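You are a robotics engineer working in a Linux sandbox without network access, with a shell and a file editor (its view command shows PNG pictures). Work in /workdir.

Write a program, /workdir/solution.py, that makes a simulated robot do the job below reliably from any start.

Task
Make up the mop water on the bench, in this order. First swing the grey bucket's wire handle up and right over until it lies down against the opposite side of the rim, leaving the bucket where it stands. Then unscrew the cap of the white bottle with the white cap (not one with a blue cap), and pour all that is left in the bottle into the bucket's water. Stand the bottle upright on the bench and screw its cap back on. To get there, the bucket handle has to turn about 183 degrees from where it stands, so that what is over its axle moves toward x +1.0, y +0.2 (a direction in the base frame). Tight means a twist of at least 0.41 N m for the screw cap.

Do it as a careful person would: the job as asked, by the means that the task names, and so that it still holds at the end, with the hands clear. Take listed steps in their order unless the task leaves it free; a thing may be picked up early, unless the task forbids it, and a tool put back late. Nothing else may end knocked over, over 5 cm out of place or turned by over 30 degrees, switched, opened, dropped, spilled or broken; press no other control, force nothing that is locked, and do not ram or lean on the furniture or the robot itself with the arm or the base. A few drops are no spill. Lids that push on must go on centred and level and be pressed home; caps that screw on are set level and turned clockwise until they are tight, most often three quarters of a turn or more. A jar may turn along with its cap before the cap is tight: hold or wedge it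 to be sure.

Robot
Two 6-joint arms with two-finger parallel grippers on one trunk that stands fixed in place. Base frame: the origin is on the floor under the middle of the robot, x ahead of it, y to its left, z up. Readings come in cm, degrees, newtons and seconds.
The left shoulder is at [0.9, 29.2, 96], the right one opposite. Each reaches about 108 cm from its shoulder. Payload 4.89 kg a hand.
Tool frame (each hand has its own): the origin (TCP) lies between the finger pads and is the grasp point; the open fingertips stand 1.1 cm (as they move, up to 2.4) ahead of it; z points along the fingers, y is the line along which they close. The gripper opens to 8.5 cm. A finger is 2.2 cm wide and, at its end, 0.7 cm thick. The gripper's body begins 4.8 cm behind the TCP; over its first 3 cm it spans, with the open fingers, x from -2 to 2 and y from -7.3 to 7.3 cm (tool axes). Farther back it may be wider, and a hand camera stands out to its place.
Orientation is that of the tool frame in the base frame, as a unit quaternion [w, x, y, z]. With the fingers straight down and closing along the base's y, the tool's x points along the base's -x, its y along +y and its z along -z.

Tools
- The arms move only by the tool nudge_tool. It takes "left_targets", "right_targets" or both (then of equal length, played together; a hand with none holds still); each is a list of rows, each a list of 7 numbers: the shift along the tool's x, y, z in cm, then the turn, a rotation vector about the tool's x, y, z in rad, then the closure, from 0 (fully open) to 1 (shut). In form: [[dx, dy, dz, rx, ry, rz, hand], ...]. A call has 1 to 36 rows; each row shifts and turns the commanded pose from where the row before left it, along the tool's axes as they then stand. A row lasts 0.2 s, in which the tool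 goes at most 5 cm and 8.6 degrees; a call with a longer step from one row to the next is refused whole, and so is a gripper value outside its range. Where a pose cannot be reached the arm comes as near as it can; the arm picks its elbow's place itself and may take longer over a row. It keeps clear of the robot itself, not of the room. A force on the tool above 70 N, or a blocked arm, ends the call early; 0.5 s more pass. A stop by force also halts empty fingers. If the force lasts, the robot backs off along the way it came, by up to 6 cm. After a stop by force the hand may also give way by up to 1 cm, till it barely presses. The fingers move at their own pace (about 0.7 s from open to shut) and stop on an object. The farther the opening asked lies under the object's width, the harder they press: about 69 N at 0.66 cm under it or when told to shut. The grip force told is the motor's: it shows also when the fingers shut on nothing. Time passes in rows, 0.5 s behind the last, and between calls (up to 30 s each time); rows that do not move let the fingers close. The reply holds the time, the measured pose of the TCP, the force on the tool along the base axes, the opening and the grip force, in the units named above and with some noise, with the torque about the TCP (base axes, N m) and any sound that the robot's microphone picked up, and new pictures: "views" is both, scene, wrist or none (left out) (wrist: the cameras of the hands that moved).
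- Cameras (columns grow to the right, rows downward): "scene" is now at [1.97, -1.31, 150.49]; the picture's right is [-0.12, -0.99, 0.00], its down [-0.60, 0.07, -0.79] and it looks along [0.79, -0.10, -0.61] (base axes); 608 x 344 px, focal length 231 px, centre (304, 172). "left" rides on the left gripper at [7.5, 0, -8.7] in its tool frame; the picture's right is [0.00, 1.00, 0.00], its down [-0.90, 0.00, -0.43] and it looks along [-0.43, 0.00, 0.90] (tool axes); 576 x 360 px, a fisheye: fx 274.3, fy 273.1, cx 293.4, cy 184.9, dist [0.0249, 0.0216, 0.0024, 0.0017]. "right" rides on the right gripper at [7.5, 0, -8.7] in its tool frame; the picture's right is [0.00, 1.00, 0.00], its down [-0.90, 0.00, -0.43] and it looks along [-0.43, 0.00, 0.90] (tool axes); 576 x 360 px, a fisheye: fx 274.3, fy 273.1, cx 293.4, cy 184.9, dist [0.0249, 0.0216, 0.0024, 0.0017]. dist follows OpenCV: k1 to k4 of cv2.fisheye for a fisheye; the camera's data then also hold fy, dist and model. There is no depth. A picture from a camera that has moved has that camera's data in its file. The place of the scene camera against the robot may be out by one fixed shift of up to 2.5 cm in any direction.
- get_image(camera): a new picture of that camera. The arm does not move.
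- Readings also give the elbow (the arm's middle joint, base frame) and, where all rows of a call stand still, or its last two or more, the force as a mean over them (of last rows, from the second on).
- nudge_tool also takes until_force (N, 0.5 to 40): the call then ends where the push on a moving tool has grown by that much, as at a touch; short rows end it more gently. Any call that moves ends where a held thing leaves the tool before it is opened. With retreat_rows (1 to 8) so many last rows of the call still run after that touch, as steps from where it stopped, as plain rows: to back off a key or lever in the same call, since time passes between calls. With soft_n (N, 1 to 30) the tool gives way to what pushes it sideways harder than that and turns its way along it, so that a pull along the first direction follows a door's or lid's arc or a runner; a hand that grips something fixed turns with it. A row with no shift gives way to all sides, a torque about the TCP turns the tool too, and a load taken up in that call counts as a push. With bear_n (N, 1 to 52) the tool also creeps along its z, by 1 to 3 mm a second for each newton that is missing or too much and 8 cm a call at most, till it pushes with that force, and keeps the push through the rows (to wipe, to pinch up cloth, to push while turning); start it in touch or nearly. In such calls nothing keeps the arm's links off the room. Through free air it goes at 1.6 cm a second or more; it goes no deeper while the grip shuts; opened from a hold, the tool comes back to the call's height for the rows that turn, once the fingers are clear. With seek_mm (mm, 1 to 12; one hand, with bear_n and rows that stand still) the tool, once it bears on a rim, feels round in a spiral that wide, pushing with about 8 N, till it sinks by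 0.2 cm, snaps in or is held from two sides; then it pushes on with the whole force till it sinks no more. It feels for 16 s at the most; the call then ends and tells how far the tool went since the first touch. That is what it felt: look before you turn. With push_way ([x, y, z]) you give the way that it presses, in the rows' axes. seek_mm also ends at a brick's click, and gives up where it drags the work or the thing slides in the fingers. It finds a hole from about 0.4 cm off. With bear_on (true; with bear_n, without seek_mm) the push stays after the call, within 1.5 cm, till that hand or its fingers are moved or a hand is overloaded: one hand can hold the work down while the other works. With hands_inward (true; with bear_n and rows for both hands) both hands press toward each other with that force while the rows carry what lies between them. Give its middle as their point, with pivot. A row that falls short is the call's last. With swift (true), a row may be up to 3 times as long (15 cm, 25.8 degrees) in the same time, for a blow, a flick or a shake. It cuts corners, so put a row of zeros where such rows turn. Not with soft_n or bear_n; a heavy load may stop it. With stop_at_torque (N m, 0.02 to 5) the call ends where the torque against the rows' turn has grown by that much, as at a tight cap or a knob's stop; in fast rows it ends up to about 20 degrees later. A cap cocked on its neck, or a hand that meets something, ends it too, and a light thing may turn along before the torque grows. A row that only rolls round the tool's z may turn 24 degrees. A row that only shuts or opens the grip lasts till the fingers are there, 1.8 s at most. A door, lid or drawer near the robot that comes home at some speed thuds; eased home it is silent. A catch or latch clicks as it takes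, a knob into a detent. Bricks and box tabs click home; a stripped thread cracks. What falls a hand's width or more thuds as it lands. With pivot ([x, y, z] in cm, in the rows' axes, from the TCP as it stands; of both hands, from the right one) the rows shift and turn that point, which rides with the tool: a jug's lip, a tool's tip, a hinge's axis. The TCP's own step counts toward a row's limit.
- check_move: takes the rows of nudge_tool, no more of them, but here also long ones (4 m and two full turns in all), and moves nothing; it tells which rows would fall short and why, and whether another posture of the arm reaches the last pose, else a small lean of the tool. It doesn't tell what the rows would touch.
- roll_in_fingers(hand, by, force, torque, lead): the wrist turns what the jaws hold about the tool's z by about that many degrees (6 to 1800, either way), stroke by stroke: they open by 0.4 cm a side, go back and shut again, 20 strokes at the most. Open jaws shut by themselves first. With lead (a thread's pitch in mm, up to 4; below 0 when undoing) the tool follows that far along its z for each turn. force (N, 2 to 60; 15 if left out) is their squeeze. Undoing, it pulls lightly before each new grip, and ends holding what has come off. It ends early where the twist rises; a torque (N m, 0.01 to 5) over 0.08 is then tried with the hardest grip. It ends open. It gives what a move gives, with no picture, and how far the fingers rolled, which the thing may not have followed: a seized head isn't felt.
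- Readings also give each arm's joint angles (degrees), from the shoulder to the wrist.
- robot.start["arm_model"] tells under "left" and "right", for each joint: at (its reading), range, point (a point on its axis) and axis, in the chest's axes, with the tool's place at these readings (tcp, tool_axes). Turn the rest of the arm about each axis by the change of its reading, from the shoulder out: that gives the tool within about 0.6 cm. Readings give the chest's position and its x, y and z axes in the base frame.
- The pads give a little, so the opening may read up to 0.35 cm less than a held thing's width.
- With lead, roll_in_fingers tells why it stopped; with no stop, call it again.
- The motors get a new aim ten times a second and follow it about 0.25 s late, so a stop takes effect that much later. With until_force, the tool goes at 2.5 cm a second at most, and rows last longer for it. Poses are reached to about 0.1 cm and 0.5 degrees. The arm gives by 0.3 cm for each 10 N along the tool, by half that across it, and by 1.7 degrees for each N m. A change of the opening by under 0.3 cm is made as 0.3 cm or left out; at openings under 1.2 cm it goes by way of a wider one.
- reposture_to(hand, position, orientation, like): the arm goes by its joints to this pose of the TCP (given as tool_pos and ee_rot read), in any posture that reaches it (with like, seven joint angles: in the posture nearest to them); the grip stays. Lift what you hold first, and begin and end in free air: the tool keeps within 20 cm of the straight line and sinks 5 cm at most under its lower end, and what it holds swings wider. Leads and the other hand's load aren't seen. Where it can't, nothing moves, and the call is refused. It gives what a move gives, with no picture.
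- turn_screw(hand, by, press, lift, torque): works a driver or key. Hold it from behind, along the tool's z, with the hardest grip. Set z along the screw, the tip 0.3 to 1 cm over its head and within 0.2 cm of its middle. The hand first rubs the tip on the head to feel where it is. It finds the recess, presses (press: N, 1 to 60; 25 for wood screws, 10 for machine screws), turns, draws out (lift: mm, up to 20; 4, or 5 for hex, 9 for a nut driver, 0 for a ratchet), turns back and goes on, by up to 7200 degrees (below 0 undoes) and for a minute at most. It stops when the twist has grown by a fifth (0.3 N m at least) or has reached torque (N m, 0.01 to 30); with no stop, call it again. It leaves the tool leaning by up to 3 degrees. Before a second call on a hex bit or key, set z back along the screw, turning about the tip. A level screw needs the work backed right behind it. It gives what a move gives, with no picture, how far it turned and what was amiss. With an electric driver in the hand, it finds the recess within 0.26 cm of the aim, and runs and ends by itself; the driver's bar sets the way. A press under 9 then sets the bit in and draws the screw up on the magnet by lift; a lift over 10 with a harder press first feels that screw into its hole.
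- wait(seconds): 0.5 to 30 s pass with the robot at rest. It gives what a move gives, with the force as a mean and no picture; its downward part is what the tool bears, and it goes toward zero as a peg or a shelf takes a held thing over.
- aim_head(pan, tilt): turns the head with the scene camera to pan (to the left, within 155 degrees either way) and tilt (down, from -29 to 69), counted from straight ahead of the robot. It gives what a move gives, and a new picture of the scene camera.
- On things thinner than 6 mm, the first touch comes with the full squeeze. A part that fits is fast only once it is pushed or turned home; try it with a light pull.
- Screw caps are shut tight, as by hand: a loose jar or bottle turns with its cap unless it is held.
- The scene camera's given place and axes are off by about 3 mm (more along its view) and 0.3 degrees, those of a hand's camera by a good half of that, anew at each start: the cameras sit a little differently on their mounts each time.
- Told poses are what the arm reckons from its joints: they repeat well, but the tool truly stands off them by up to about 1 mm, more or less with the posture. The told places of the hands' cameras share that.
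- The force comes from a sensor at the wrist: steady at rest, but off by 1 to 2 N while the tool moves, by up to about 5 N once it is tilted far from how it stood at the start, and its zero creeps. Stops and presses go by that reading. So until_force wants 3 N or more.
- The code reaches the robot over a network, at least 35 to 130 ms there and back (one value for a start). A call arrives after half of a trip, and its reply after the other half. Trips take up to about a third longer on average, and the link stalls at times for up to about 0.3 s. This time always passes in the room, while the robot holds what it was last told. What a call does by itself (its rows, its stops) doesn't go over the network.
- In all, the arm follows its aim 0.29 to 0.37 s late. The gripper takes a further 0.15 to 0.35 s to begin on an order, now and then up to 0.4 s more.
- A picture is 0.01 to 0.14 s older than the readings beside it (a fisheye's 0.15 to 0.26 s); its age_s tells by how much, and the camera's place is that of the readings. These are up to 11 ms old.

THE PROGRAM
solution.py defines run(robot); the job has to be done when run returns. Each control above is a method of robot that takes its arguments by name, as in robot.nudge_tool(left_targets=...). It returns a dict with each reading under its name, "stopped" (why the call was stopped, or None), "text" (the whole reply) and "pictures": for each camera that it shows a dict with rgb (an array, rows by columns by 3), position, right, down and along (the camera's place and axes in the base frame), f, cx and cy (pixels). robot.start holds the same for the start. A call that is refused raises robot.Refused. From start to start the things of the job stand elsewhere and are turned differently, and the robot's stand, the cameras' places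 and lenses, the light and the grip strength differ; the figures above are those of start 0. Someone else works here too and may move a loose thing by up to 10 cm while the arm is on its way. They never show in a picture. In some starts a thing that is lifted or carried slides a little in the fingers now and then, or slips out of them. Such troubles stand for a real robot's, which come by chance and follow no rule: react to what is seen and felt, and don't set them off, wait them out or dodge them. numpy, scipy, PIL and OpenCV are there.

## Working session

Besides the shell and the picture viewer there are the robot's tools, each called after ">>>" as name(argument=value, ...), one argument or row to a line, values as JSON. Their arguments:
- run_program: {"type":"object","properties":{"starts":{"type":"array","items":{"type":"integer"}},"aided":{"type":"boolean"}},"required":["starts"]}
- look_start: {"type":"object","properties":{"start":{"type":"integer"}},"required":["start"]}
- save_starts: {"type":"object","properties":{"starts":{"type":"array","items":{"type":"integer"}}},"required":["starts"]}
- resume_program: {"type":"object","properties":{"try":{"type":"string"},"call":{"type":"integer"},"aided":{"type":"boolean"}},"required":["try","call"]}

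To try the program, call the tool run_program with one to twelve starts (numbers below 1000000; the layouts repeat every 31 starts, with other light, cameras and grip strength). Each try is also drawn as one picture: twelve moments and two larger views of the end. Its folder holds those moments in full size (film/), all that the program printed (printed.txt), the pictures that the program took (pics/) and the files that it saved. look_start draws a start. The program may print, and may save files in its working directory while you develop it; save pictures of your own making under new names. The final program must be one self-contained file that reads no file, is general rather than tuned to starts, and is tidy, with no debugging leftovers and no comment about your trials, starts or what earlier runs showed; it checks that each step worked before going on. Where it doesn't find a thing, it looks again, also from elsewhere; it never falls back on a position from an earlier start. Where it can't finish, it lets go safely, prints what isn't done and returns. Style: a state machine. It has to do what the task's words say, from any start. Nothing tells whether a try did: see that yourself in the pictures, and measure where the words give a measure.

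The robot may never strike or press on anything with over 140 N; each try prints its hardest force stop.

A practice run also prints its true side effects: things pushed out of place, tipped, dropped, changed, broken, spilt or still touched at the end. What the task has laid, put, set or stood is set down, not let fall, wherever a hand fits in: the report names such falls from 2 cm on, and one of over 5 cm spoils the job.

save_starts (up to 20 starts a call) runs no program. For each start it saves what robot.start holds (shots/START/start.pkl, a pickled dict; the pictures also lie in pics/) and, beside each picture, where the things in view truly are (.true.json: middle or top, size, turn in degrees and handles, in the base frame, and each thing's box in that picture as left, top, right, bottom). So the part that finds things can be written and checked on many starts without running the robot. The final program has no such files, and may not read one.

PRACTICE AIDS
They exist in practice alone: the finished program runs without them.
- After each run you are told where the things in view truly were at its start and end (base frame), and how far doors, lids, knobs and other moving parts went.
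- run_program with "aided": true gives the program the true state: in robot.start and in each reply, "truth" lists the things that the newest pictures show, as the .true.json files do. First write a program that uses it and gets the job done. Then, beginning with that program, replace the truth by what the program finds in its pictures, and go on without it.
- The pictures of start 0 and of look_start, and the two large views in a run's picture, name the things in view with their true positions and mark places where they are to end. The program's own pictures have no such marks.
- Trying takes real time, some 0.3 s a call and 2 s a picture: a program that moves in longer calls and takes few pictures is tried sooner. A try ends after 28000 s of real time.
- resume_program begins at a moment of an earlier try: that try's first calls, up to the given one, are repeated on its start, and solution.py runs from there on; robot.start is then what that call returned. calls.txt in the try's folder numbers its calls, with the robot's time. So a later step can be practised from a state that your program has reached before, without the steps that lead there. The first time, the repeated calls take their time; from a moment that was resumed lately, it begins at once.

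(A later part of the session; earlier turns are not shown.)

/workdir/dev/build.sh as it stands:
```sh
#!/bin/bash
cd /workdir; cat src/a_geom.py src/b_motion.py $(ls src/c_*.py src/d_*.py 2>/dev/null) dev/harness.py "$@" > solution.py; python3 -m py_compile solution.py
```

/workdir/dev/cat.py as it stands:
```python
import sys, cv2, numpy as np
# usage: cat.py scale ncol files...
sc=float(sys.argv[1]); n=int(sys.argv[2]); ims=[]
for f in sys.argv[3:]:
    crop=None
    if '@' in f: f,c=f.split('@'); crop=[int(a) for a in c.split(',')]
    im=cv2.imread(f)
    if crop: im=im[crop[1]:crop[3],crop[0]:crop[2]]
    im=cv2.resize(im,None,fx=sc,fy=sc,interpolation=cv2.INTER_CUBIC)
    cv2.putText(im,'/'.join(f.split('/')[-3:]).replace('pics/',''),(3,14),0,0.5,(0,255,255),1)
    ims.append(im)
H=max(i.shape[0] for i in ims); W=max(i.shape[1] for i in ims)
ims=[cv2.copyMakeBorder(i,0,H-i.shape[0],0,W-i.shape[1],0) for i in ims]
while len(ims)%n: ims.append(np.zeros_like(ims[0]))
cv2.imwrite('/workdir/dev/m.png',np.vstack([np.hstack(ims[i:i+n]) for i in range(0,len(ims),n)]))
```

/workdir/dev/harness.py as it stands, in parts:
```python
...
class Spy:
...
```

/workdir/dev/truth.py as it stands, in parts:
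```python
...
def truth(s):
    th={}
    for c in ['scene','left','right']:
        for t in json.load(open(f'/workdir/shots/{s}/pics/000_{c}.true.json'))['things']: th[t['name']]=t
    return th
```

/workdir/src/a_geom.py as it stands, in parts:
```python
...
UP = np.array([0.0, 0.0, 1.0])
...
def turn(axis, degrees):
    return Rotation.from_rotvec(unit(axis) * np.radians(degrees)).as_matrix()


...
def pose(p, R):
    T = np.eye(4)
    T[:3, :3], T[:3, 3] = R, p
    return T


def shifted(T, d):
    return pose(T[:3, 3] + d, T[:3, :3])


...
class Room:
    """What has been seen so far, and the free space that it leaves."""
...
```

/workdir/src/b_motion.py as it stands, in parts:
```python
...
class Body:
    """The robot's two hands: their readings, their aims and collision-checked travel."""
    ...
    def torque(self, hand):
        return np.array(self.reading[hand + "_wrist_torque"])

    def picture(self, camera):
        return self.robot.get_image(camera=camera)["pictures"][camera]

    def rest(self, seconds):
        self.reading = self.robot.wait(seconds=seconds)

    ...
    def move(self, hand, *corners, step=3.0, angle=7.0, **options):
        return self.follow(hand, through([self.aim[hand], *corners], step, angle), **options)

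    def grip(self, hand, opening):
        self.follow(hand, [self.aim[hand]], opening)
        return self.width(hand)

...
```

View /workdir/dev/m.png

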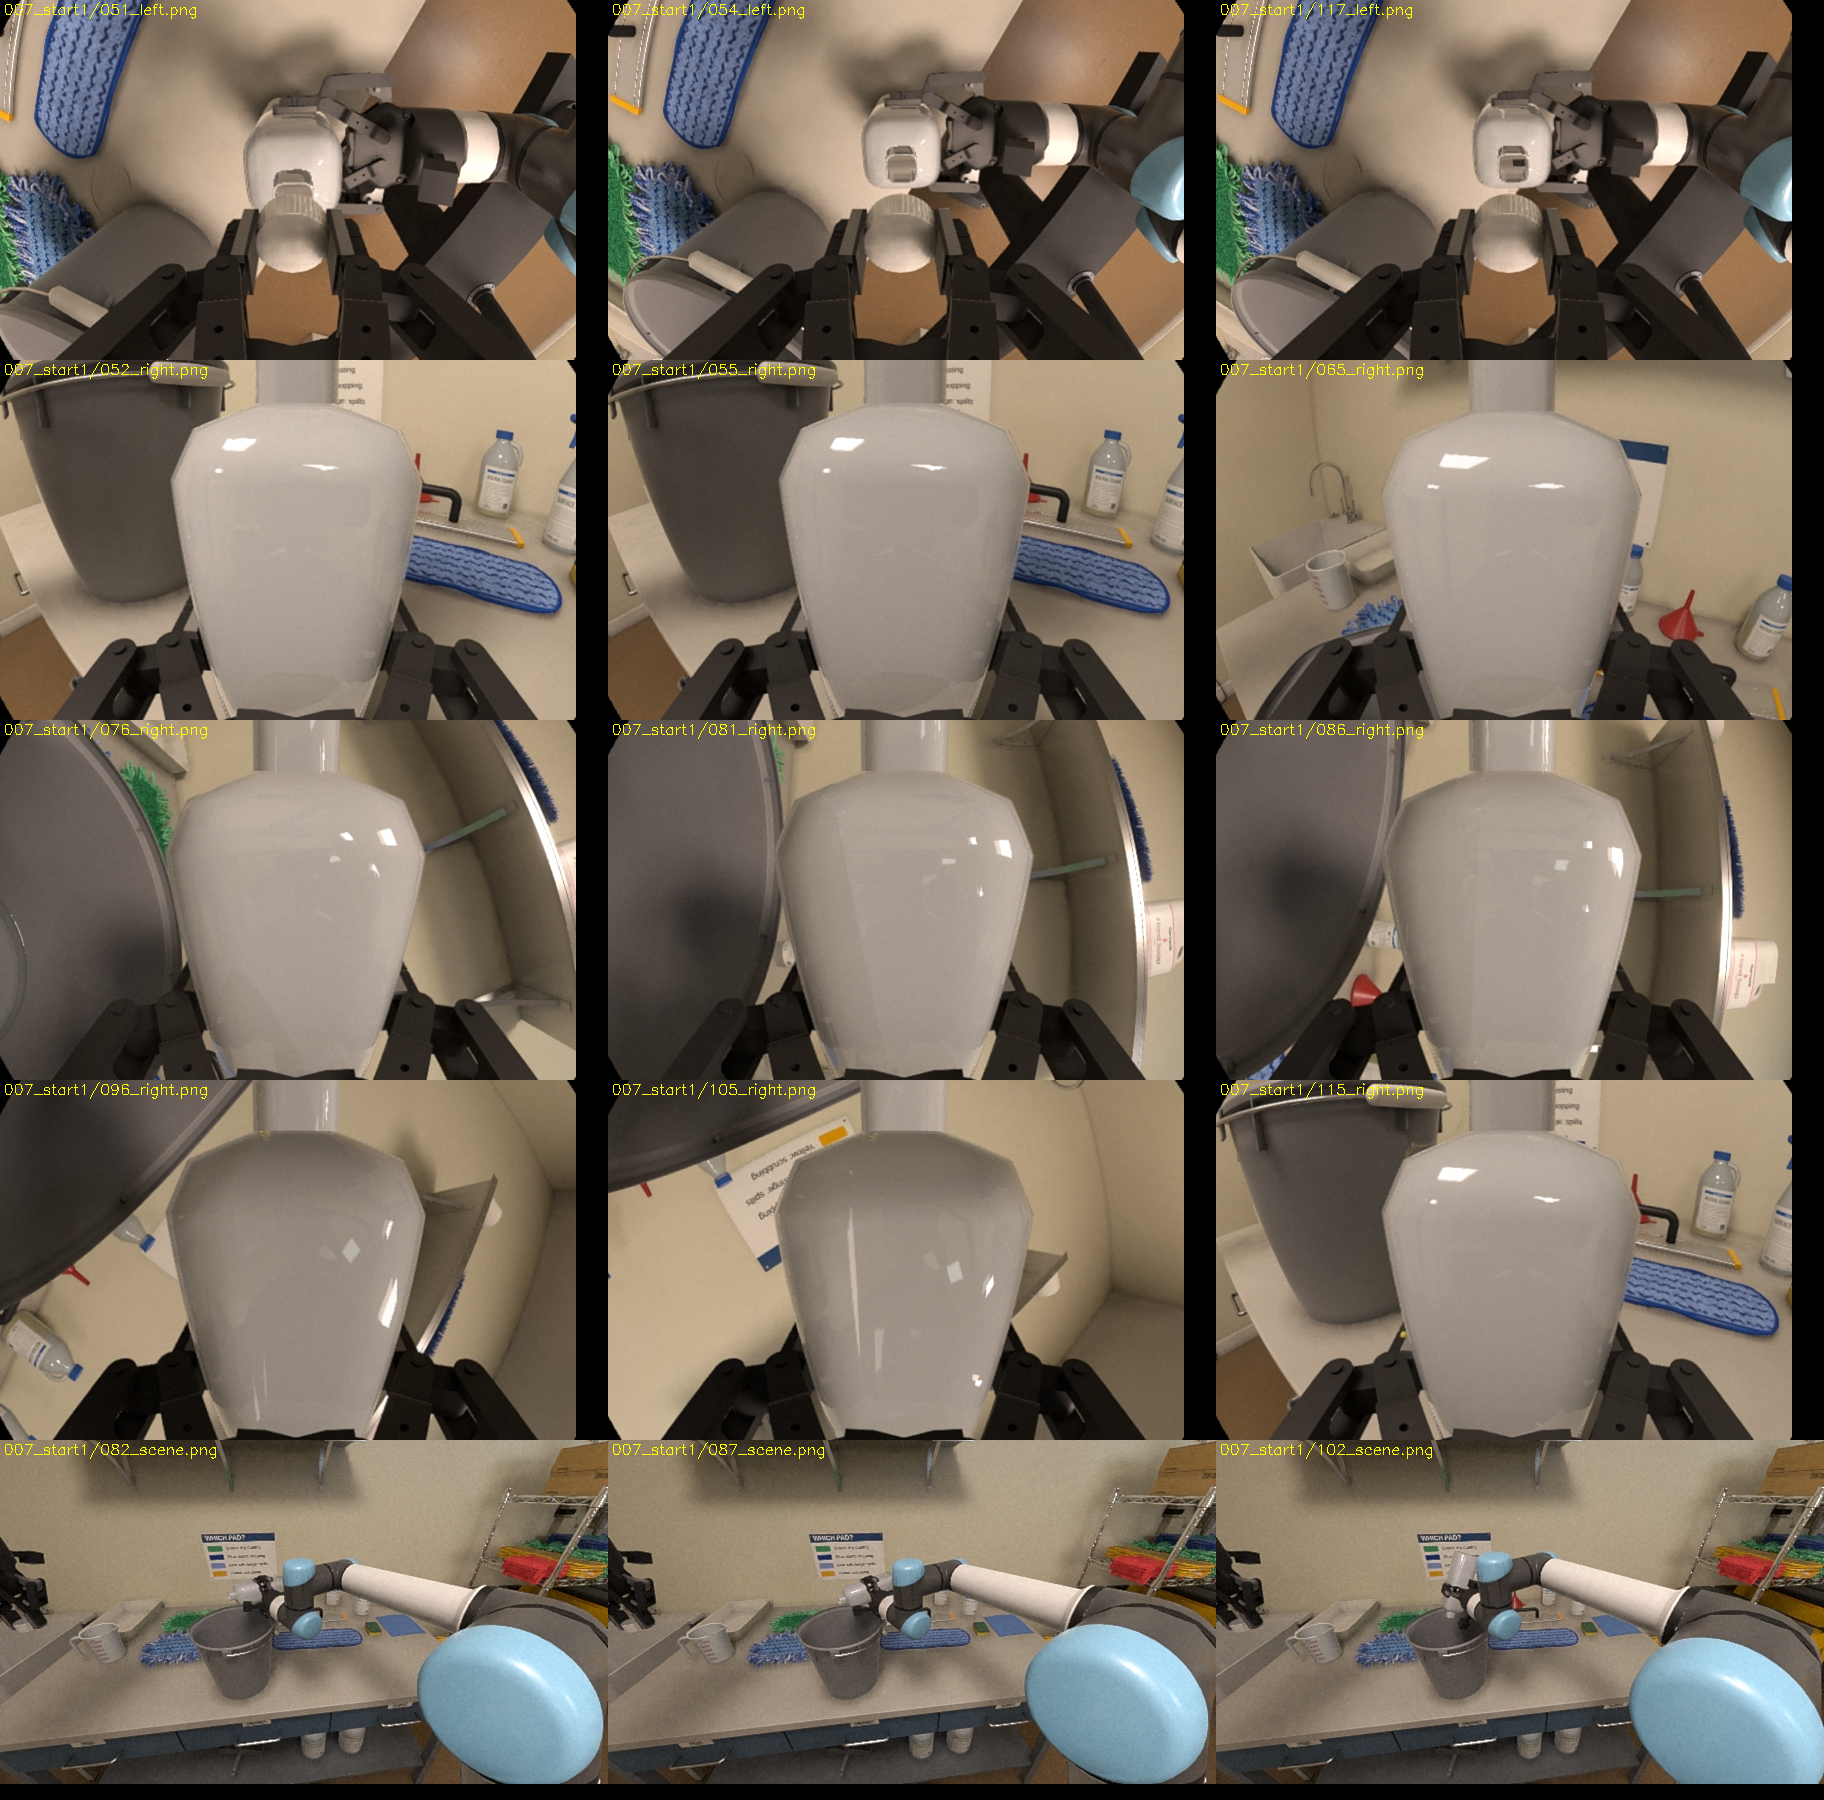

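```bash
cd /workdir; tail -5 runs/007_start1/calls.txt; cat > dev/e5.py <<'E'
def run(robot):
    robot=Spy(robot); room=Room(); room.top=86.; room.edge=47.4; room.bucket=np.array([66,15,86.]); room.bottle=np.array([56,-16,86.])
    b=Body(robot,room); b.opening={'left':0,'right':0}
    def see(tag,*cams):
        for c in cams: b.picture(c)
        o=robot.truth.get('neutral cleaner bottle',{}); c=robot.truth.get('screw cap',{})
        print(tag,o.get('centre'),o.get('yaw'),o.get('tilt'),'cap',c.get('centre'),c.get('yaw'),c.get('tilt'))
    b.move('right',shifted(b.aim['right'],0.0*UP)); b.grip('right',7.6); b.move('right',shifted(b.aim['right'],2*UP)); b.grip('right',0)
    see('regrip','left','right')
    L=b.aim['left'].copy()
    R=L[:3,:3]
    for off in ([0,0],[0.2,0],[0,0.3],[0.4,0],[0,-0.6],[0,0]):
        p=np.array([55.9+off[0],-15.95+off[1],110.5])
        b.move('left',pose(p,R),step=1); b.rest(0.5)
        b.move('left',pose(p-3*UP,R),step=0.3,until_force=5); b.rest(0.5); see(f'down {off}','left','right')
        if off!=[0,0] or robot.n<20: b.move('left',shifted(b.aim['left'],1.5*UP),step=0.5)
    for i in range(12):
        T=b.aim['left']; T=pose(T[:3,3],T[:3,:3]@turn([0,0,1],25))
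        s=b.move('left',T,angle=6,bear_n=6,stop_at_torque=0.6); see(f'turn {25*(i+1)}','right')
        if s: break
E
dev/build.sh dev/e5.py
```

```text
98 161.5 s wait
99 161.6 s get_image
100 167.1 s nudge_tool
101 167.1 s get_image
102 167.2 s get_image
```

>>> resume_program(
  try="007_start1",
  call=100,
  aided=true,
)

```text
start 1: the program ran to its end; ended at 233 s after 71 calls; force stops 0; side effects: flask neutral is still touched; flask neutral/cap is still touched; picture: runs/008_start1/film.png
truly, at the start (base frame, cm): bucket handle middle [66.0, 1.7, 109.8], turned to 93.0 degrees (shut 93.0, open -93.0); neutral cleaner bottle middle [67.4, -20.1, 96.6], turned -167.0 degrees; bucket middle [66.0, 15.0, 99.2], turned 0.0 degrees; screw cap middle [67.4, -20.1, 106.6], turned -167.0 degrees
truly, at the end (base frame, cm): bucket handle middle [66.0, 1.7, 109.8], turned to 93.0 degrees (shut 93.0, open -93.0); neutral cleaner bottle middle [56.0, -15.9, 96.6], turned -150.0 degrees; bucket middle [66.0, 15.0, 99.2], turned 0.0 degrees; pad bench top top [92.3, 10.0, 86.0], turned -90.0 degrees; screw cap middle [56.0, -15.9, 106.6], turned -104.0 degrees; damp mop pad middle [88.0, -19.0, 86.5], its own corners [[81.9, 0.9, 86.5], [80.6, -38.4, 86.5], [94.1, -38.9, 86.5], [95.4, 0.4, 86.5]], 100% lying open; brush drawer middle [69.0, 10.0, 71.9], slid to 0.0 (shut 0.0, open 40.0); glove drawer middle [69.0, -45.7, 71.9], slid to 0.0 (shut 0.0, open 40.0)
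truly, parts that move: bucket handle turns from 93 (shut) to -93 (open) degrees: 93 at the start, 93 to 93 on the way, 93 at the end; brush drawer slides from 0 (shut) to 400 (open) mm: 0 at the start, 0 to 0 on the way, 0 at the end; glove drawer slides from 0 (shut) to 400 (open) mm: 0 at the start, 0 to 0 on the way, 0 at the end
': 'right'} t=None || taken
turn 100 [56.0, -15.9, 96.6] -150.0 0 cap [56.0, -15.9, 106.9] 96.0 0
   #56 nudge_tool {'bear_n': 6, 'stop_at_torque': 0.6} t=220.3 Lx5 p=[55.96, -15.97, 107.89] F=[1.6, 2.1, 6.4] T=[0.1, -0.01, 0.03] w=3.31 g=61.1 q=[39, 38, 0, 48, 86, 90, 32]
   #57 get_image {'camera': 'right'} t=None || taken
turn 125 [56.0, -15.9, 96.6] -150.0 0 cap [56.0, -16.0, 106.8] 71.0 0
   #58 nudge_tool {'bear_n': 6, 'stop_at_torque': 0.6} t=222.1 Lx5 p=[55.97, -15.95, 107.89] F=[1.8, 2.1, 6.5] T=[0.09, -0.07, 0.03] w=3.31 g=60.1 q=[39, 38, 0, 48, 86, 90, 7]
   #59 get_image {'camera': 'right'} t=None || taken
turn 150 [56.0, -15.9, 96.6] -150.0 0 cap [56.0, -16.0, 106.8] 45.0 0
   #60 nudge_tool {'bear_n': 6, 'stop_at_torque': 0.6} t=223.9 Lx5 p=[55.96, -15.93, 107.86] F=[2.1, 2.4, 6.1] T=[0.05, 0.07, 0.04] w=3.31 g=60.8 q=[39, 38, 0, 49, 87, 90, -18]
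   #61 get_image {'camera': 'right'} t=None || taken
turn 175 [56.0, -15.9, 96.6] -150.0 0 cap [56.0, -16.0, 106.8] 21.0 0
   #62 nudge_tool {'bear_n': 6, 'stop_at_torque': 0.6} t=225.7 Lx5 p=[55.96, -15.91, 107.81] F=[2.3, 1.5, 5.8] T=[0.0, 0.17, 0.04] w=3.31 g=61.0 q=[39, 38, 0, 49, 87, 90, -43]
   #63 get_image {'camera': 'right'} t=None || taken
turn 200 [56.0, -15.9, 96.6] -150.0 0 cap [56.0, -15.9, 106.8] -5.0 0
   #64 nudge_tool {'bear_n': 6, 'stop_at_torque': 0.6} t=227.4 Lx5 p=[55.97, -15.93, 107.79] F=[2.4, 2.5, 5.8] T=[0.07, 0.18, 0.03] w=3.31 g=60.5 q=[39, 38, 0, 48, 86, 90, -68]
   #65 get_image {'camera': 'right'} t=None || taken
turn 225 [56.0, -15.9, 96.6] -150.0 0 cap [56.0, -16.0, 106.7] -29.0 0
   #66 nudge_tool {'bear_n': 6, 'stop_at_torque': 0.6} t=229.2 Lx5 p=[55.93, -15.94, 107.77] F=[3.4, 1.5, 6.4] T=[0.17, 0.1, 0.04] w=3.31 g=61.5 q=[39, 38, 0, 48, 86, 90, -93]
   #67 get_image {'camera': 'right'} t=None || taken
turn 250 [56.0, -15.9, 96.6] -150.0 0 cap [55.9, -16.0, 106.7] -54.0 0
   #68 nudge_tool {'bear_n': 6, 'stop_at_torque': 0.6} t=231.0 Lx5 p=[55.93, -15.92, 107.74] F=[3.9, 1.3, 4.5] T=[0.1, 0.16, 0.06] w=3.31 g=61.2 q=[39, 38, 0, 48, 86, 90, -118]
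   #69 get_image {'camera': 'right'} t=None || taken
turn 275 [56.0, -15.9, 96.6] -150.0 0 cap [55.9, -15.9, 106.7] -79.0 0
   #70 nudge_tool {'bear_n': 6, 'stop_at_torque': 0.6} t=232.8 Lx5 p=[55.98, -15.95, 107.71] F=[2.6, 1.5, 4.2] T=[0.13, 0.23, 0.03] w=3.31 g=61.0 q=[39, 38, 0, 48, 86, 90, -143]
   #71 get_image {'camera': 'right'} t=None || taken
turn 300 [56.0, -15.9, 96.6] -150.0 0 cap [56.0, -16.0, 106.6] -104.0 0
```

```bash
cd /workdir; grep -v get_image runs/008_start1/printed.txt | sed -E 's/ Rx0 .*//; s/q=\[[^]]*\]//' | cut -c1-200 | head -48;  P=runs/008_start1/pics;  python3 dev/cat.py 1.3 4 $(for f in $(ls $P/*_right.png | sed -n '1,8p;12p;19p'); do echo $f@130,0,460,130; done) $(for f in $(ls $P/*_left.png | sed -n '1,6p'); do echo $f@130,90,460,290; done)
```

```text
   #1 nudge_tool  t=167.8 Rx1 p=[55.91, -15.98, 97.09] F=[1.4, 5.0, -3.1] T=[0.25, -0.43, -0.55] w=6.72 g=57.1 
   #2 nudge_tool  t=169.1 Rx1 p=[55.91, -15.98, 97.09] F=[1.8, 4.9, -2.3] T=[0.22, -0.41, -0.52] w=7.68 g=0.0 
   #3 nudge_tool  t=170.0 Rx1 p=[55.88, -15.99, 99.05] F=[1.5, 5.0, -2.6] T=[0.24, -0.44, -0.57] w=7.68 g=0.1 
   #4 nudge_tool  t=172.1 Rx1 p=[55.87, -16.0, 99.05] F=[1.5, 4.8, -2.5] T=[0.24, -0.43, -0.54] w=6.72 g=60.3 
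regrip [56.1, -15.9, 96.6] -150.0 0 cap [56.0, -15.9, 115.9] -164.0 1
   #7 nudge_tool  t=174.4 Lx7 p=[55.96, -15.87, 110.49] F=[0.4, 0.1, 0.2] T=[0.01, 0.05, 0.0] w=3.31 g=60.8 
   #8 wait {'seconds': 0.5} t=175.5 Lx0 p=[55.96, -15.87, 110.49] F=[0.4, 0.2, 0.3] T=[-0.01, 0.04, -0.01] w=3.31 g=60.5 
   #9 nudge_tool {'until_force': 5} t=177.4 Lx10 p=[55.94, -15.85, 109.17] F=[1.1, 0.1, 1.7] T=[-0.02, 0.08, 0.0] w=3.31 g=60.8  STOP: stopped in row 7 (left hand): the force on the tool changed by as
   #10 wait {'seconds': 0.5} t=178.5 Lx0 p=[55.95, -15.86, 109.17] F=[0.8, 0.1, 1.5] T=[0.0, 0.08, 0.01] w=3.31 g=60.7 
down [0, 0] [56.0, -15.9, 96.6] -150.0 0 cap [55.9, -15.8, 108.1] -164.0 1
   #13 nudge_tool  t=179.9 Lx3 p=[55.92, -15.85, 110.6] F=[0.9, -0.2, -0.6] T=[0.06, 0.12, 0.0] w=3.31 g=60.5 
   #14 nudge_tool  t=180.8 Lx1 p=[56.08, -15.99, 110.44] F=[0.4, -0.3, -0.2] T=[0.06, 0.03, -0.01] w=3.31 g=60.7 
   #15 wait {'seconds': 0.5} t=181.9 Lx0 p=[56.1, -15.99, 110.44] F=[0.5, 0.1, 0.0] T=[0.0, 0.05, 0.0] w=3.31 g=60.8 
   #16 nudge_tool {'until_force': 5} t=183.9 Lx10 p=[56.09, -15.98, 109.16] F=[0.9, -0.4, 1.6] T=[0.09, 0.09, 0.01] w=3.31 g=61.1  STOP: stopped in row 7 (left hand): the force on the tool changed by 
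   #17 wait {'seconds': 0.5} t=185.0 Lx0 p=[56.09, -15.98, 109.17] F=[0.9, -0.3, 1.0] T=[0.07, 0.08, 0.02] w=3.31 g=60.6 
down [0.2, 0] [56.0, -15.9, 96.6] -150.0 0 cap [56.1, -16.0, 108.1] -164.0 1
   #20 nudge_tool  t=186.4 Lx3 p=[56.06, -15.95, 110.63] F=[1.0, 0.0, -0.1] T=[0.02, 0.12, 0.0] w=3.31 g=60.8 
   #21 nudge_tool  t=187.3 Lx1 p=[55.91, -15.65, 110.48] F=[1.1, -0.3, 0.2] T=[0.05, 0.11, 0.03] w=3.31 g=60.6 
   #22 wait {'seconds': 0.5} t=188.4 Lx0 p=[55.91, -15.65, 110.51] F=[1.1, -0.5, -0.2] T=[0.09, 0.12, 0.03] w=3.31 g=60.7 
   #23 nudge_tool {'until_force': 5} t=190.4 Lx10 p=[55.9, -15.66, 109.17] F=[1.0, -0.1, 1.1] T=[0.0, 0.12, 0.03] w=3.31 g=60.7  STOP: stopped in row 7 (left hand): the force on the tool changed by as
   #24 wait {'seconds': 0.5} t=191.5 Lx0 p=[55.9, -15.67, 109.17] F=[0.9, 0.1, 0.9] T=[0.0, 0.11, 0.03] w=3.31 g=60.8 
down [0, 0.3] [56.0, -15.9, 96.6] -150.0 0 cap [55.9, -15.6, 108.1] -164.0 1
   #27 nudge_tool  t=193.0 Lx3 p=[55.94, -15.66, 110.64] F=[0.4, 0.2, -0.8] T=[-0.02, 0.06, 0.0] w=3.31 g=60.8 
   #28 nudge_tool  t=193.9 Lx1 p=[56.31, -15.95, 110.45] F=[0.6, 0.2, 0.0] T=[-0.02, 0.05, 0.01] w=3.31 g=60.5 
   #29 wait {'seconds': 0.5} t=194.9 Lx0 p=[56.31, -15.95, 110.45] F=[0.6, 0.2, -0.2] T=[-0.03, 0.04, 0.0] w=3.31 g=60.9 
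   #30 nudge_tool {'until_force': 5} t=196.9 Lx10 p=[56.28, -15.91, 109.21] F=[1.1, 0.1, 1.8] T=[-0.02, 0.1, 0.01] w=3.31 g=61.0  STOP: stopped in row 7 (left hand): the force on the tool changed by a
   #31 wait {'seconds': 0.5} t=198.0 Lx0 p=[56.28, -15.91, 109.21] F=[0.7, 0.1, 0.8] T=[0.0, 0.07, 0.01] w=3.31 g=60.9 
down [0.4, 0] [56.0, -15.9, 96.6] -150.0 0 cap [56.3, -15.9, 108.1] -164.0 1
   #34 nudge_tool  t=199.4 Lx3 p=[56.31, -15.92, 110.67] F=[0.9, -0.2, -0.3] T=[0.04, 0.12, -0.01] w=3.31 g=60.5 
   #35 nudge_tool  t=200.4 Lx1 p=[55.91, -16.59, 110.45] F=[1.1, -0.6, -0.2] T=[0.07, 0.15, 0.0] w=3.31 g=61.0 
   #36 wait {'seconds': 0.5} t=201.4 Lx0 p=[55.92, -16.56, 110.47] F=[1.2, -0.3, 0.4] T=[0.07, 0.16, 0.01] w=3.31 g=60.8 
   #37 nudge_tool {'until_force': 5} t=203.3 Lx10 p=[55.91, -16.57, 109.41] F=[1.3, 0.1, 1.0] T=[-0.02, 0.08, 0.02] w=3.31 g=60.9  STOP: stopped in row 6 (left hand): the force on the tool changed by 
   #38 wait {'seconds': 0.5} t=204.3 Lx0 p=[55.91, -16.57, 109.42] F=[1.2, 0.2, 0.5] T=[0.0, 0.1, 0.02] w=3.31 g=60.2 
down [0, -0.6] [56.0, -15.9, 96.6] -150.0 0 cap [55.9, -16.5, 108.4] -164.0 1
   #41 nudge_tool  t=205.8 Lx3 p=[55.92, -16.55, 110.89] F=[1.0, -0.2, 0.0] T=[0.04, 0.14, -0.02] w=3.31 g=60.9 
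   #42 nudge_tool  t=206.7 Lx1 p=[55.88, -16.01, 110.6] F=[0.6, -0.1, 0.1] T=[0.02, 0.06, 0.01] w=3.31 g=60.7 
   #43 wait {'seconds': 0.5} t=207.8 Lx0 p=[55.87, -16.02, 110.58] F=[0.9, -0.1, 0.0] T=[0.02, 0.09, 0.01] w=3.31 g=60.7 
   #44 nudge_tool {'until_force': 5} t=209.7 Lx10 p=[55.89, -16.03, 109.18] F=[0.4, -0.2, 0.6] T=[0.04, 0.05, 0.03] w=3.31 g=60.3  STOP: stopped in row 7 (left hand): the force on the tool changed by 
   #45 wait {'seconds': 0.5} t=210.8 Lx0 p=[55.89, -16.03, 109.18] F=[0.3, -0.2, 0.5] T=[0.03, 0.03, 0.03] w=3.31 g=61.1 
down [0, 0] [56.1, -15.9, 96.6] -150.0 0 cap [55.9, -16.0, 108.1] -164.0 0
   #48 nudge_tool {'bear_n': 6, 'stop_at_torque': 0.6} t=212.9 Lx5 p=[55.85, -15.93, 109.15] F=[0.3, -0.4, 6.1] T=[0.07, 0.02, -0.01] w=3.31 g=60.9 
turn 25 [56.1, -15.9, 96.6] -150.0 0 cap [55.9, -15.9, 108.1] 171.0 1
   #50 nudge_tool {'bear_n': 6, 'stop_at_torque': 0.6} t=214.8 Lx5 p=[55.93, -15.98, 109.03] F=[0.5, 1.2, 1.1] T=[0.19, -0.16, 0.03] w=3.31 g=61.0 
turn 50 [56.0, -15.9, 96.6] -150.0 0 cap [55.9, -16.0, 107.8] 146.0 0
   #52 nudge_tool {'bear_n': 6, 'stop_at_torque': 0.6} t=216.6 Lx5 p=[55.96, -15.94, 107.94] F=[2.6, 2.0, 6.1] T=[0.25, -0.06, 0.06] w=3.31 g=60.6 
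turn 75 [56.0, -15.9, 96.6] -150.0 0 cap [56.0, -15.9, 106.9] 120.0 0
   #54 nudge_tool {'bear_n': 6, 'stop_at_torque': 0.6} t=218.3 Lx5 p=[55.94, -15.91, 107.91] F=[2.7, 1.1, 5.6] T=[0.13, -0.2, 0.04] w=3.31 g=60.4 
turn 100 [56.0, -15.9, 96.6] -150.0 0 cap [56.0, -15.9, 106.9] 96.0 0
```

View /workdir/dev/m.png

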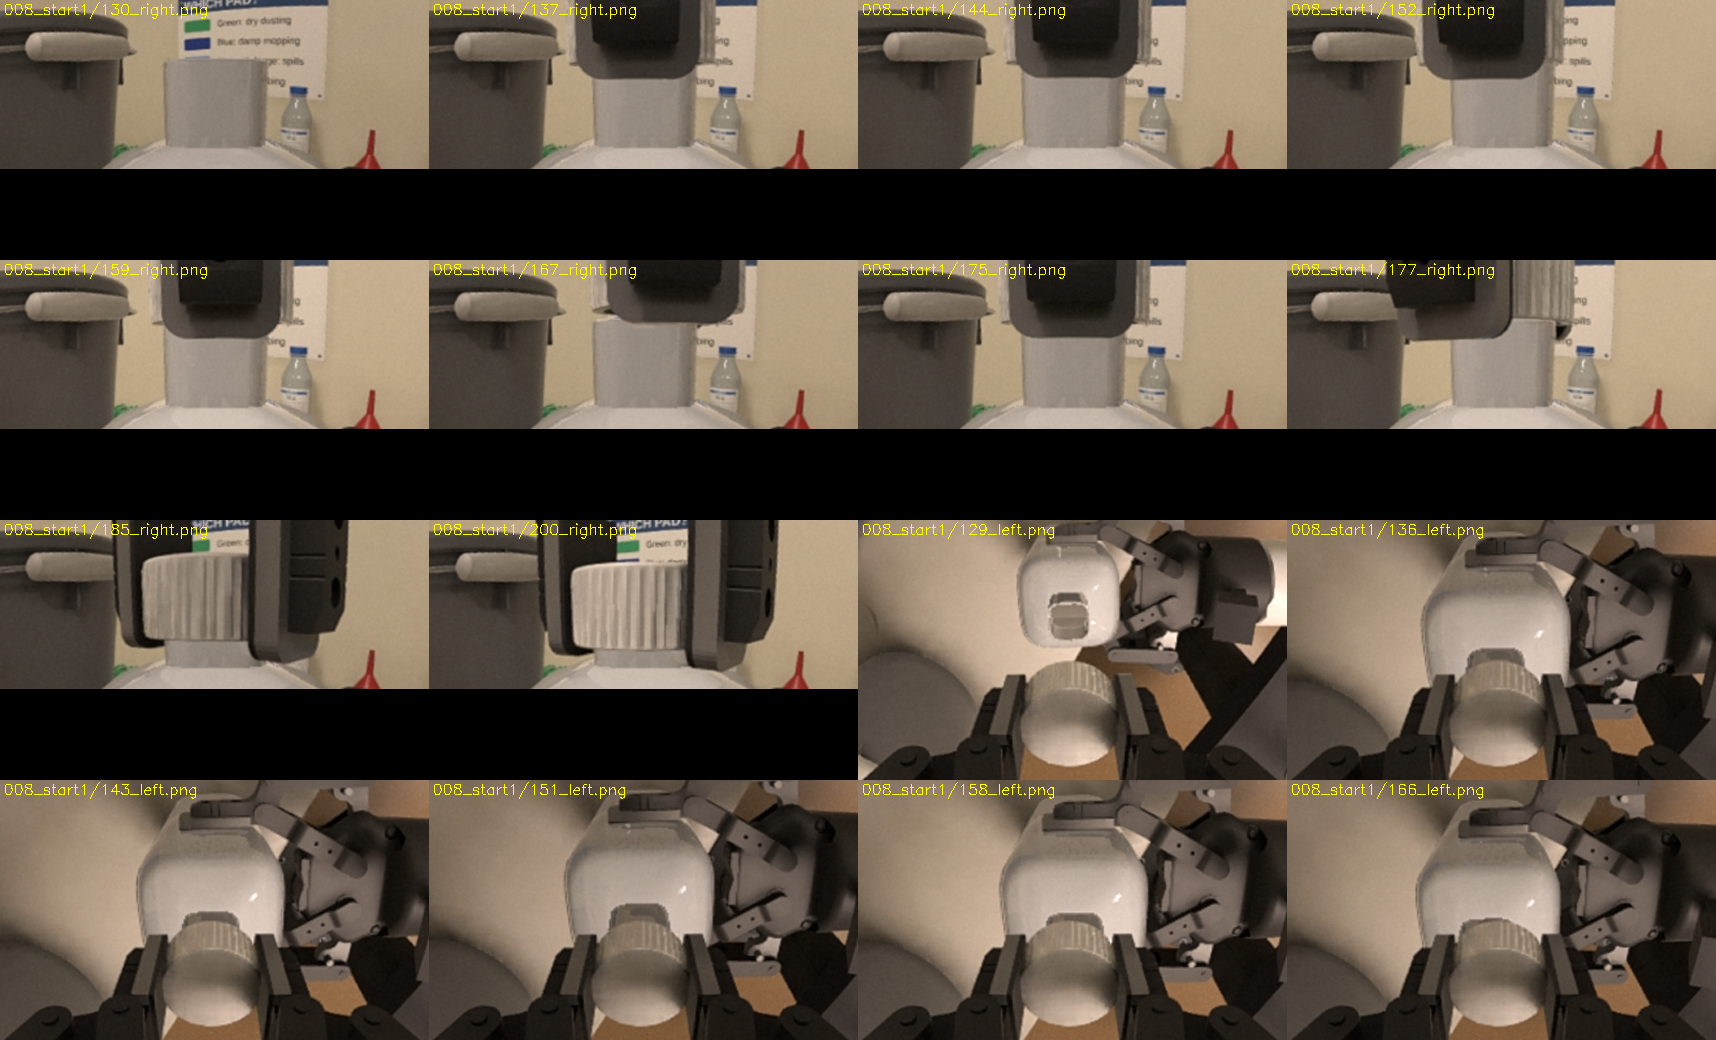

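```bash
cd /workdir; tail -3 runs/008_start1/calls.txt; cat > dev/e6.py <<'E'
def run(robot):
    robot=Spy(robot); room=Room(); room.top=86.; room.edge=47.4; room.bucket=np.array([66,15,86.]); room.bottle=np.array([56,-16,86.])
    b=Body(robot,room); b.opening={'left':0,'right':0}
    def see(tag,*cams):
        for c in cams: b.picture(c)
        o=robot.truth.get('neutral cleaner bottle',{}); c=robot.truth.get('screw cap',{})
        print(tag,o.get('centre'),o.get('yaw'),o.get('tilt'),'cap',c.get('centre'),c.get('yaw'),c.get('tilt'))
    def spin(a,**k):
        T=b.aim['left']; return b.move('left',pose(T[:3,3],T[:3,:3]@turn([0,0,1],a)),**k)
    see('start','right')
    b.grip('left',4.6); spin(-150); spin(-100); b.move('left',pose([55.97,-15.95,108.1],b.aim['left'][:3,:3])); b.grip('left',0); b.rest(0.5); see('regrip','right')
    for i in range(30):
        s=spin(4,angle=2); b.rest(0.5); see(f'turn {4*(i+1)}','right')
        if abs(b.torque('left')[2])>2.0: break
E
dev/build.sh dev/e6.py
```

```text
169 231.1 s get_image
170 232.8 s nudge_tool
171 232.8 s get_image
```

>>> resume_program(
  try="008_start1",
  call=170,
  aided=true,
)

```text
start 1: the program ran to its end; ended at 316 s after 98 calls; force stops 0; side effects: flask neutral is still touched; flask neutral/cap is still touched; picture: runs/009_start1/film.png
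truly, at the start (base frame, cm): bucket handle middle [66.0, 1.7, 109.8], turned to 93.0 degrees (shut 93.0, open -93.0); neutral cleaner bottle middle [67.4, -20.1, 96.6], turned -167.0 degrees; bucket middle [66.0, 15.0, 99.2], turned 0.0 degrees; screw cap middle [67.4, -20.1, 106.6], turned -167.0 degrees
truly, at the end (base frame, cm): bucket handle middle [66.0, 1.7, 109.8], turned to 93.0 degrees (shut 93.0, open -93.0); neutral cleaner bottle middle [56.0, -16.1, 96.7], turned -154.0 degrees; bucket middle [66.0, 15.0, 99.2], turned 0.0 degrees; pad bench top top [92.3, 10.0, 86.0], turned -90.0 degrees; screw cap middle [56.0, -16.1, 106.7], turned -123.0 degrees; damp mop pad middle [88.0, -19.0, 86.5], its own corners [[81.9, 0.9, 86.5], [80.6, -38.4, 86.5], [94.1, -38.9, 86.5], [95.4, 0.4, 86.5]], 100% lying open; brush drawer middle [69.0, 10.0, 71.9], slid to 0.0 (shut 0.0, open 40.0); glove drawer middle [69.0, -45.7, 71.9], slid to 0.0 (shut 0.0, open 40.0)
truly, parts that move: bucket handle turns from 93 (shut) to -93 (open) degrees: 93 at the start, 93 to 93 on the way, 93 at the end; brush drawer slides from 0 (shut) to 400 (open) mm: 0 at the start, 0 to 0 on the way, 0 at the end; glove drawer slides from 0 (shut) to 400 (open) mm: 0 at the start, 0 to 0 on the way, 0 at the end
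6, 90, 6]
   #85 wait {'seconds': 0.5} t=306.8 Lx0 p=[55.84, -16.0, 107.79] F=[1.8, 1.9, -0.7] T=[0.22, 0.05, 1.6] w=3.4 g=61.4 q=[39, 38, 0, 48, 86, 90, 6] Rx0 p=[55.82, -16.16, 99.18] F=[0.3, 2.6, 3.6] T=[0.19, -0.5, -2.11] w=6.72 g=59.0 q=[3, 4, 0, 134, 48, -66, 0]
   #86 get_image {'camera': 'right'} t=None || taken
turn 104 [56.0, -16.1, 96.7] -153.0 0 cap [56.0, -16.1, 106.7] -123.0 0
   #87 nudge_tool  t=308.0 Lx2 p=[55.89, -16.0, 107.79] F=[2.1, 1.7, -1.0] T=[0.18, 0.06, 1.44] w=3.36 g=61.3 q=[39, 38, 0, 48, 86, 90, 2]
   #88 wait {'seconds': 0.5} t=309.1 Lx0 p=[55.89, -16.0, 107.79] F=[2.1, 1.8, -1.3] T=[0.17, 0.04, 1.4] w=3.36 g=60.5 q=[39, 38, 0, 48, 86, 90, 2] Rx0 p=[55.82, -16.14, 99.18] F=[0.3, 2.7, 3.6] T=[0.24, -0.49, -1.92] w=6.72 g=59.8 q=[3, 4, 0, 134, 48, -66, 0]
   #89 get_image {'camera': 'right'} t=None || taken
turn 108 [56.0, -16.0, 96.7] -153.0 0 cap [56.0, -16.0, 106.7] -122.0 0
   #90 nudge_tool  t=310.2 Lx2 p=[55.92, -15.97, 107.8] F=[0.6, 2.4, -0.3] T=[0.26, 0.13, 1.42] w=3.31 g=60.5 q=[39, 38, 0, 48, 86, 90, -3]
   #91 wait {'seconds': 0.5} t=311.3 Lx0 p=[55.92, -15.97, 107.8] F=[0.7, 2.6, -0.3] T=[0.24, 0.14, 1.41] w=3.31 g=61.3 q=[39, 38, 0, 48, 86, 90, -3] Rx0 p=[55.86, -16.18, 99.18] F=[1.7, 1.2, 3.5] T=[0.27, -0.4, -1.88] w=6.72 g=60.0 q=[3, 4, 0, 134, 48, -66, 0]
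   #92 get_image {'camera': 'right'} t=None || taken
turn 112 [56.1, -16.1, 96.7] -153.0 0 cap [56.0, -16.1, 106.7] -122.0 0
   #93 nudge_tool  t=312.6 Lx2 p=[55.9, -15.99, 107.78] F=[1.5, 1.6, -0.6] T=[0.15, 0.07, 1.7] w=3.31 g=61.0 q=[39, 38, 0, 48, 86, 90, -6]
   #94 wait {'seconds': 0.5} t=313.7 Lx0 p=[55.92, -15.98, 107.8] F=[1.2, 1.6, -0.4] T=[0.2, 0.11, 1.69] w=3.31 g=60.3 q=[39, 38, 0, 48, 86, 90, -6] Rx0 p=[55.84, -16.18, 99.18] F=[1.3, 2.3, 3.5] T=[0.22, -0.4, -2.15] w=6.72 g=59.5 q=[3, 4, 0, 134, 48, -66, 0]
   #95 get_image {'camera': 'right'} t=None || taken
turn 116 [56.1, -16.1, 96.7] -154.0 0 cap [56.0, -16.1, 106.7] -123.0 0
   #96 nudge_tool  t=314.9 Lx2 p=[55.88, -15.97, 107.8] F=[1.9, 1.7, -0.7] T=[0.15, 0.07, 1.83] w=3.36 g=60.8 q=[39, 38, 0, 48, 86, 90, -10]
   #97 wait {'seconds': 0.5} t=315.9 Lx0 p=[55.88, -15.98, 107.8] F=[1.9, 1.7, -0.5] T=[0.16, 0.06, 1.82] w=3.36 g=60.6 q=[39, 38, 0, 48, 86, 90, -10] Rx0 p=[55.81, -16.19, 99.17] F=[0.6, 2.6, 3.6] T=[0.24, -0.46, -2.3] w=6.72 g=59.7 q=[3, 4, 0, 134, 48, -67, 0]
   #98 get_image {'camera': 'right'} t=None || taken
turn 120 [56.0, -16.1, 96.7] -154.0 0 cap [56.0, -16.1, 106.7] -123.0 0
```

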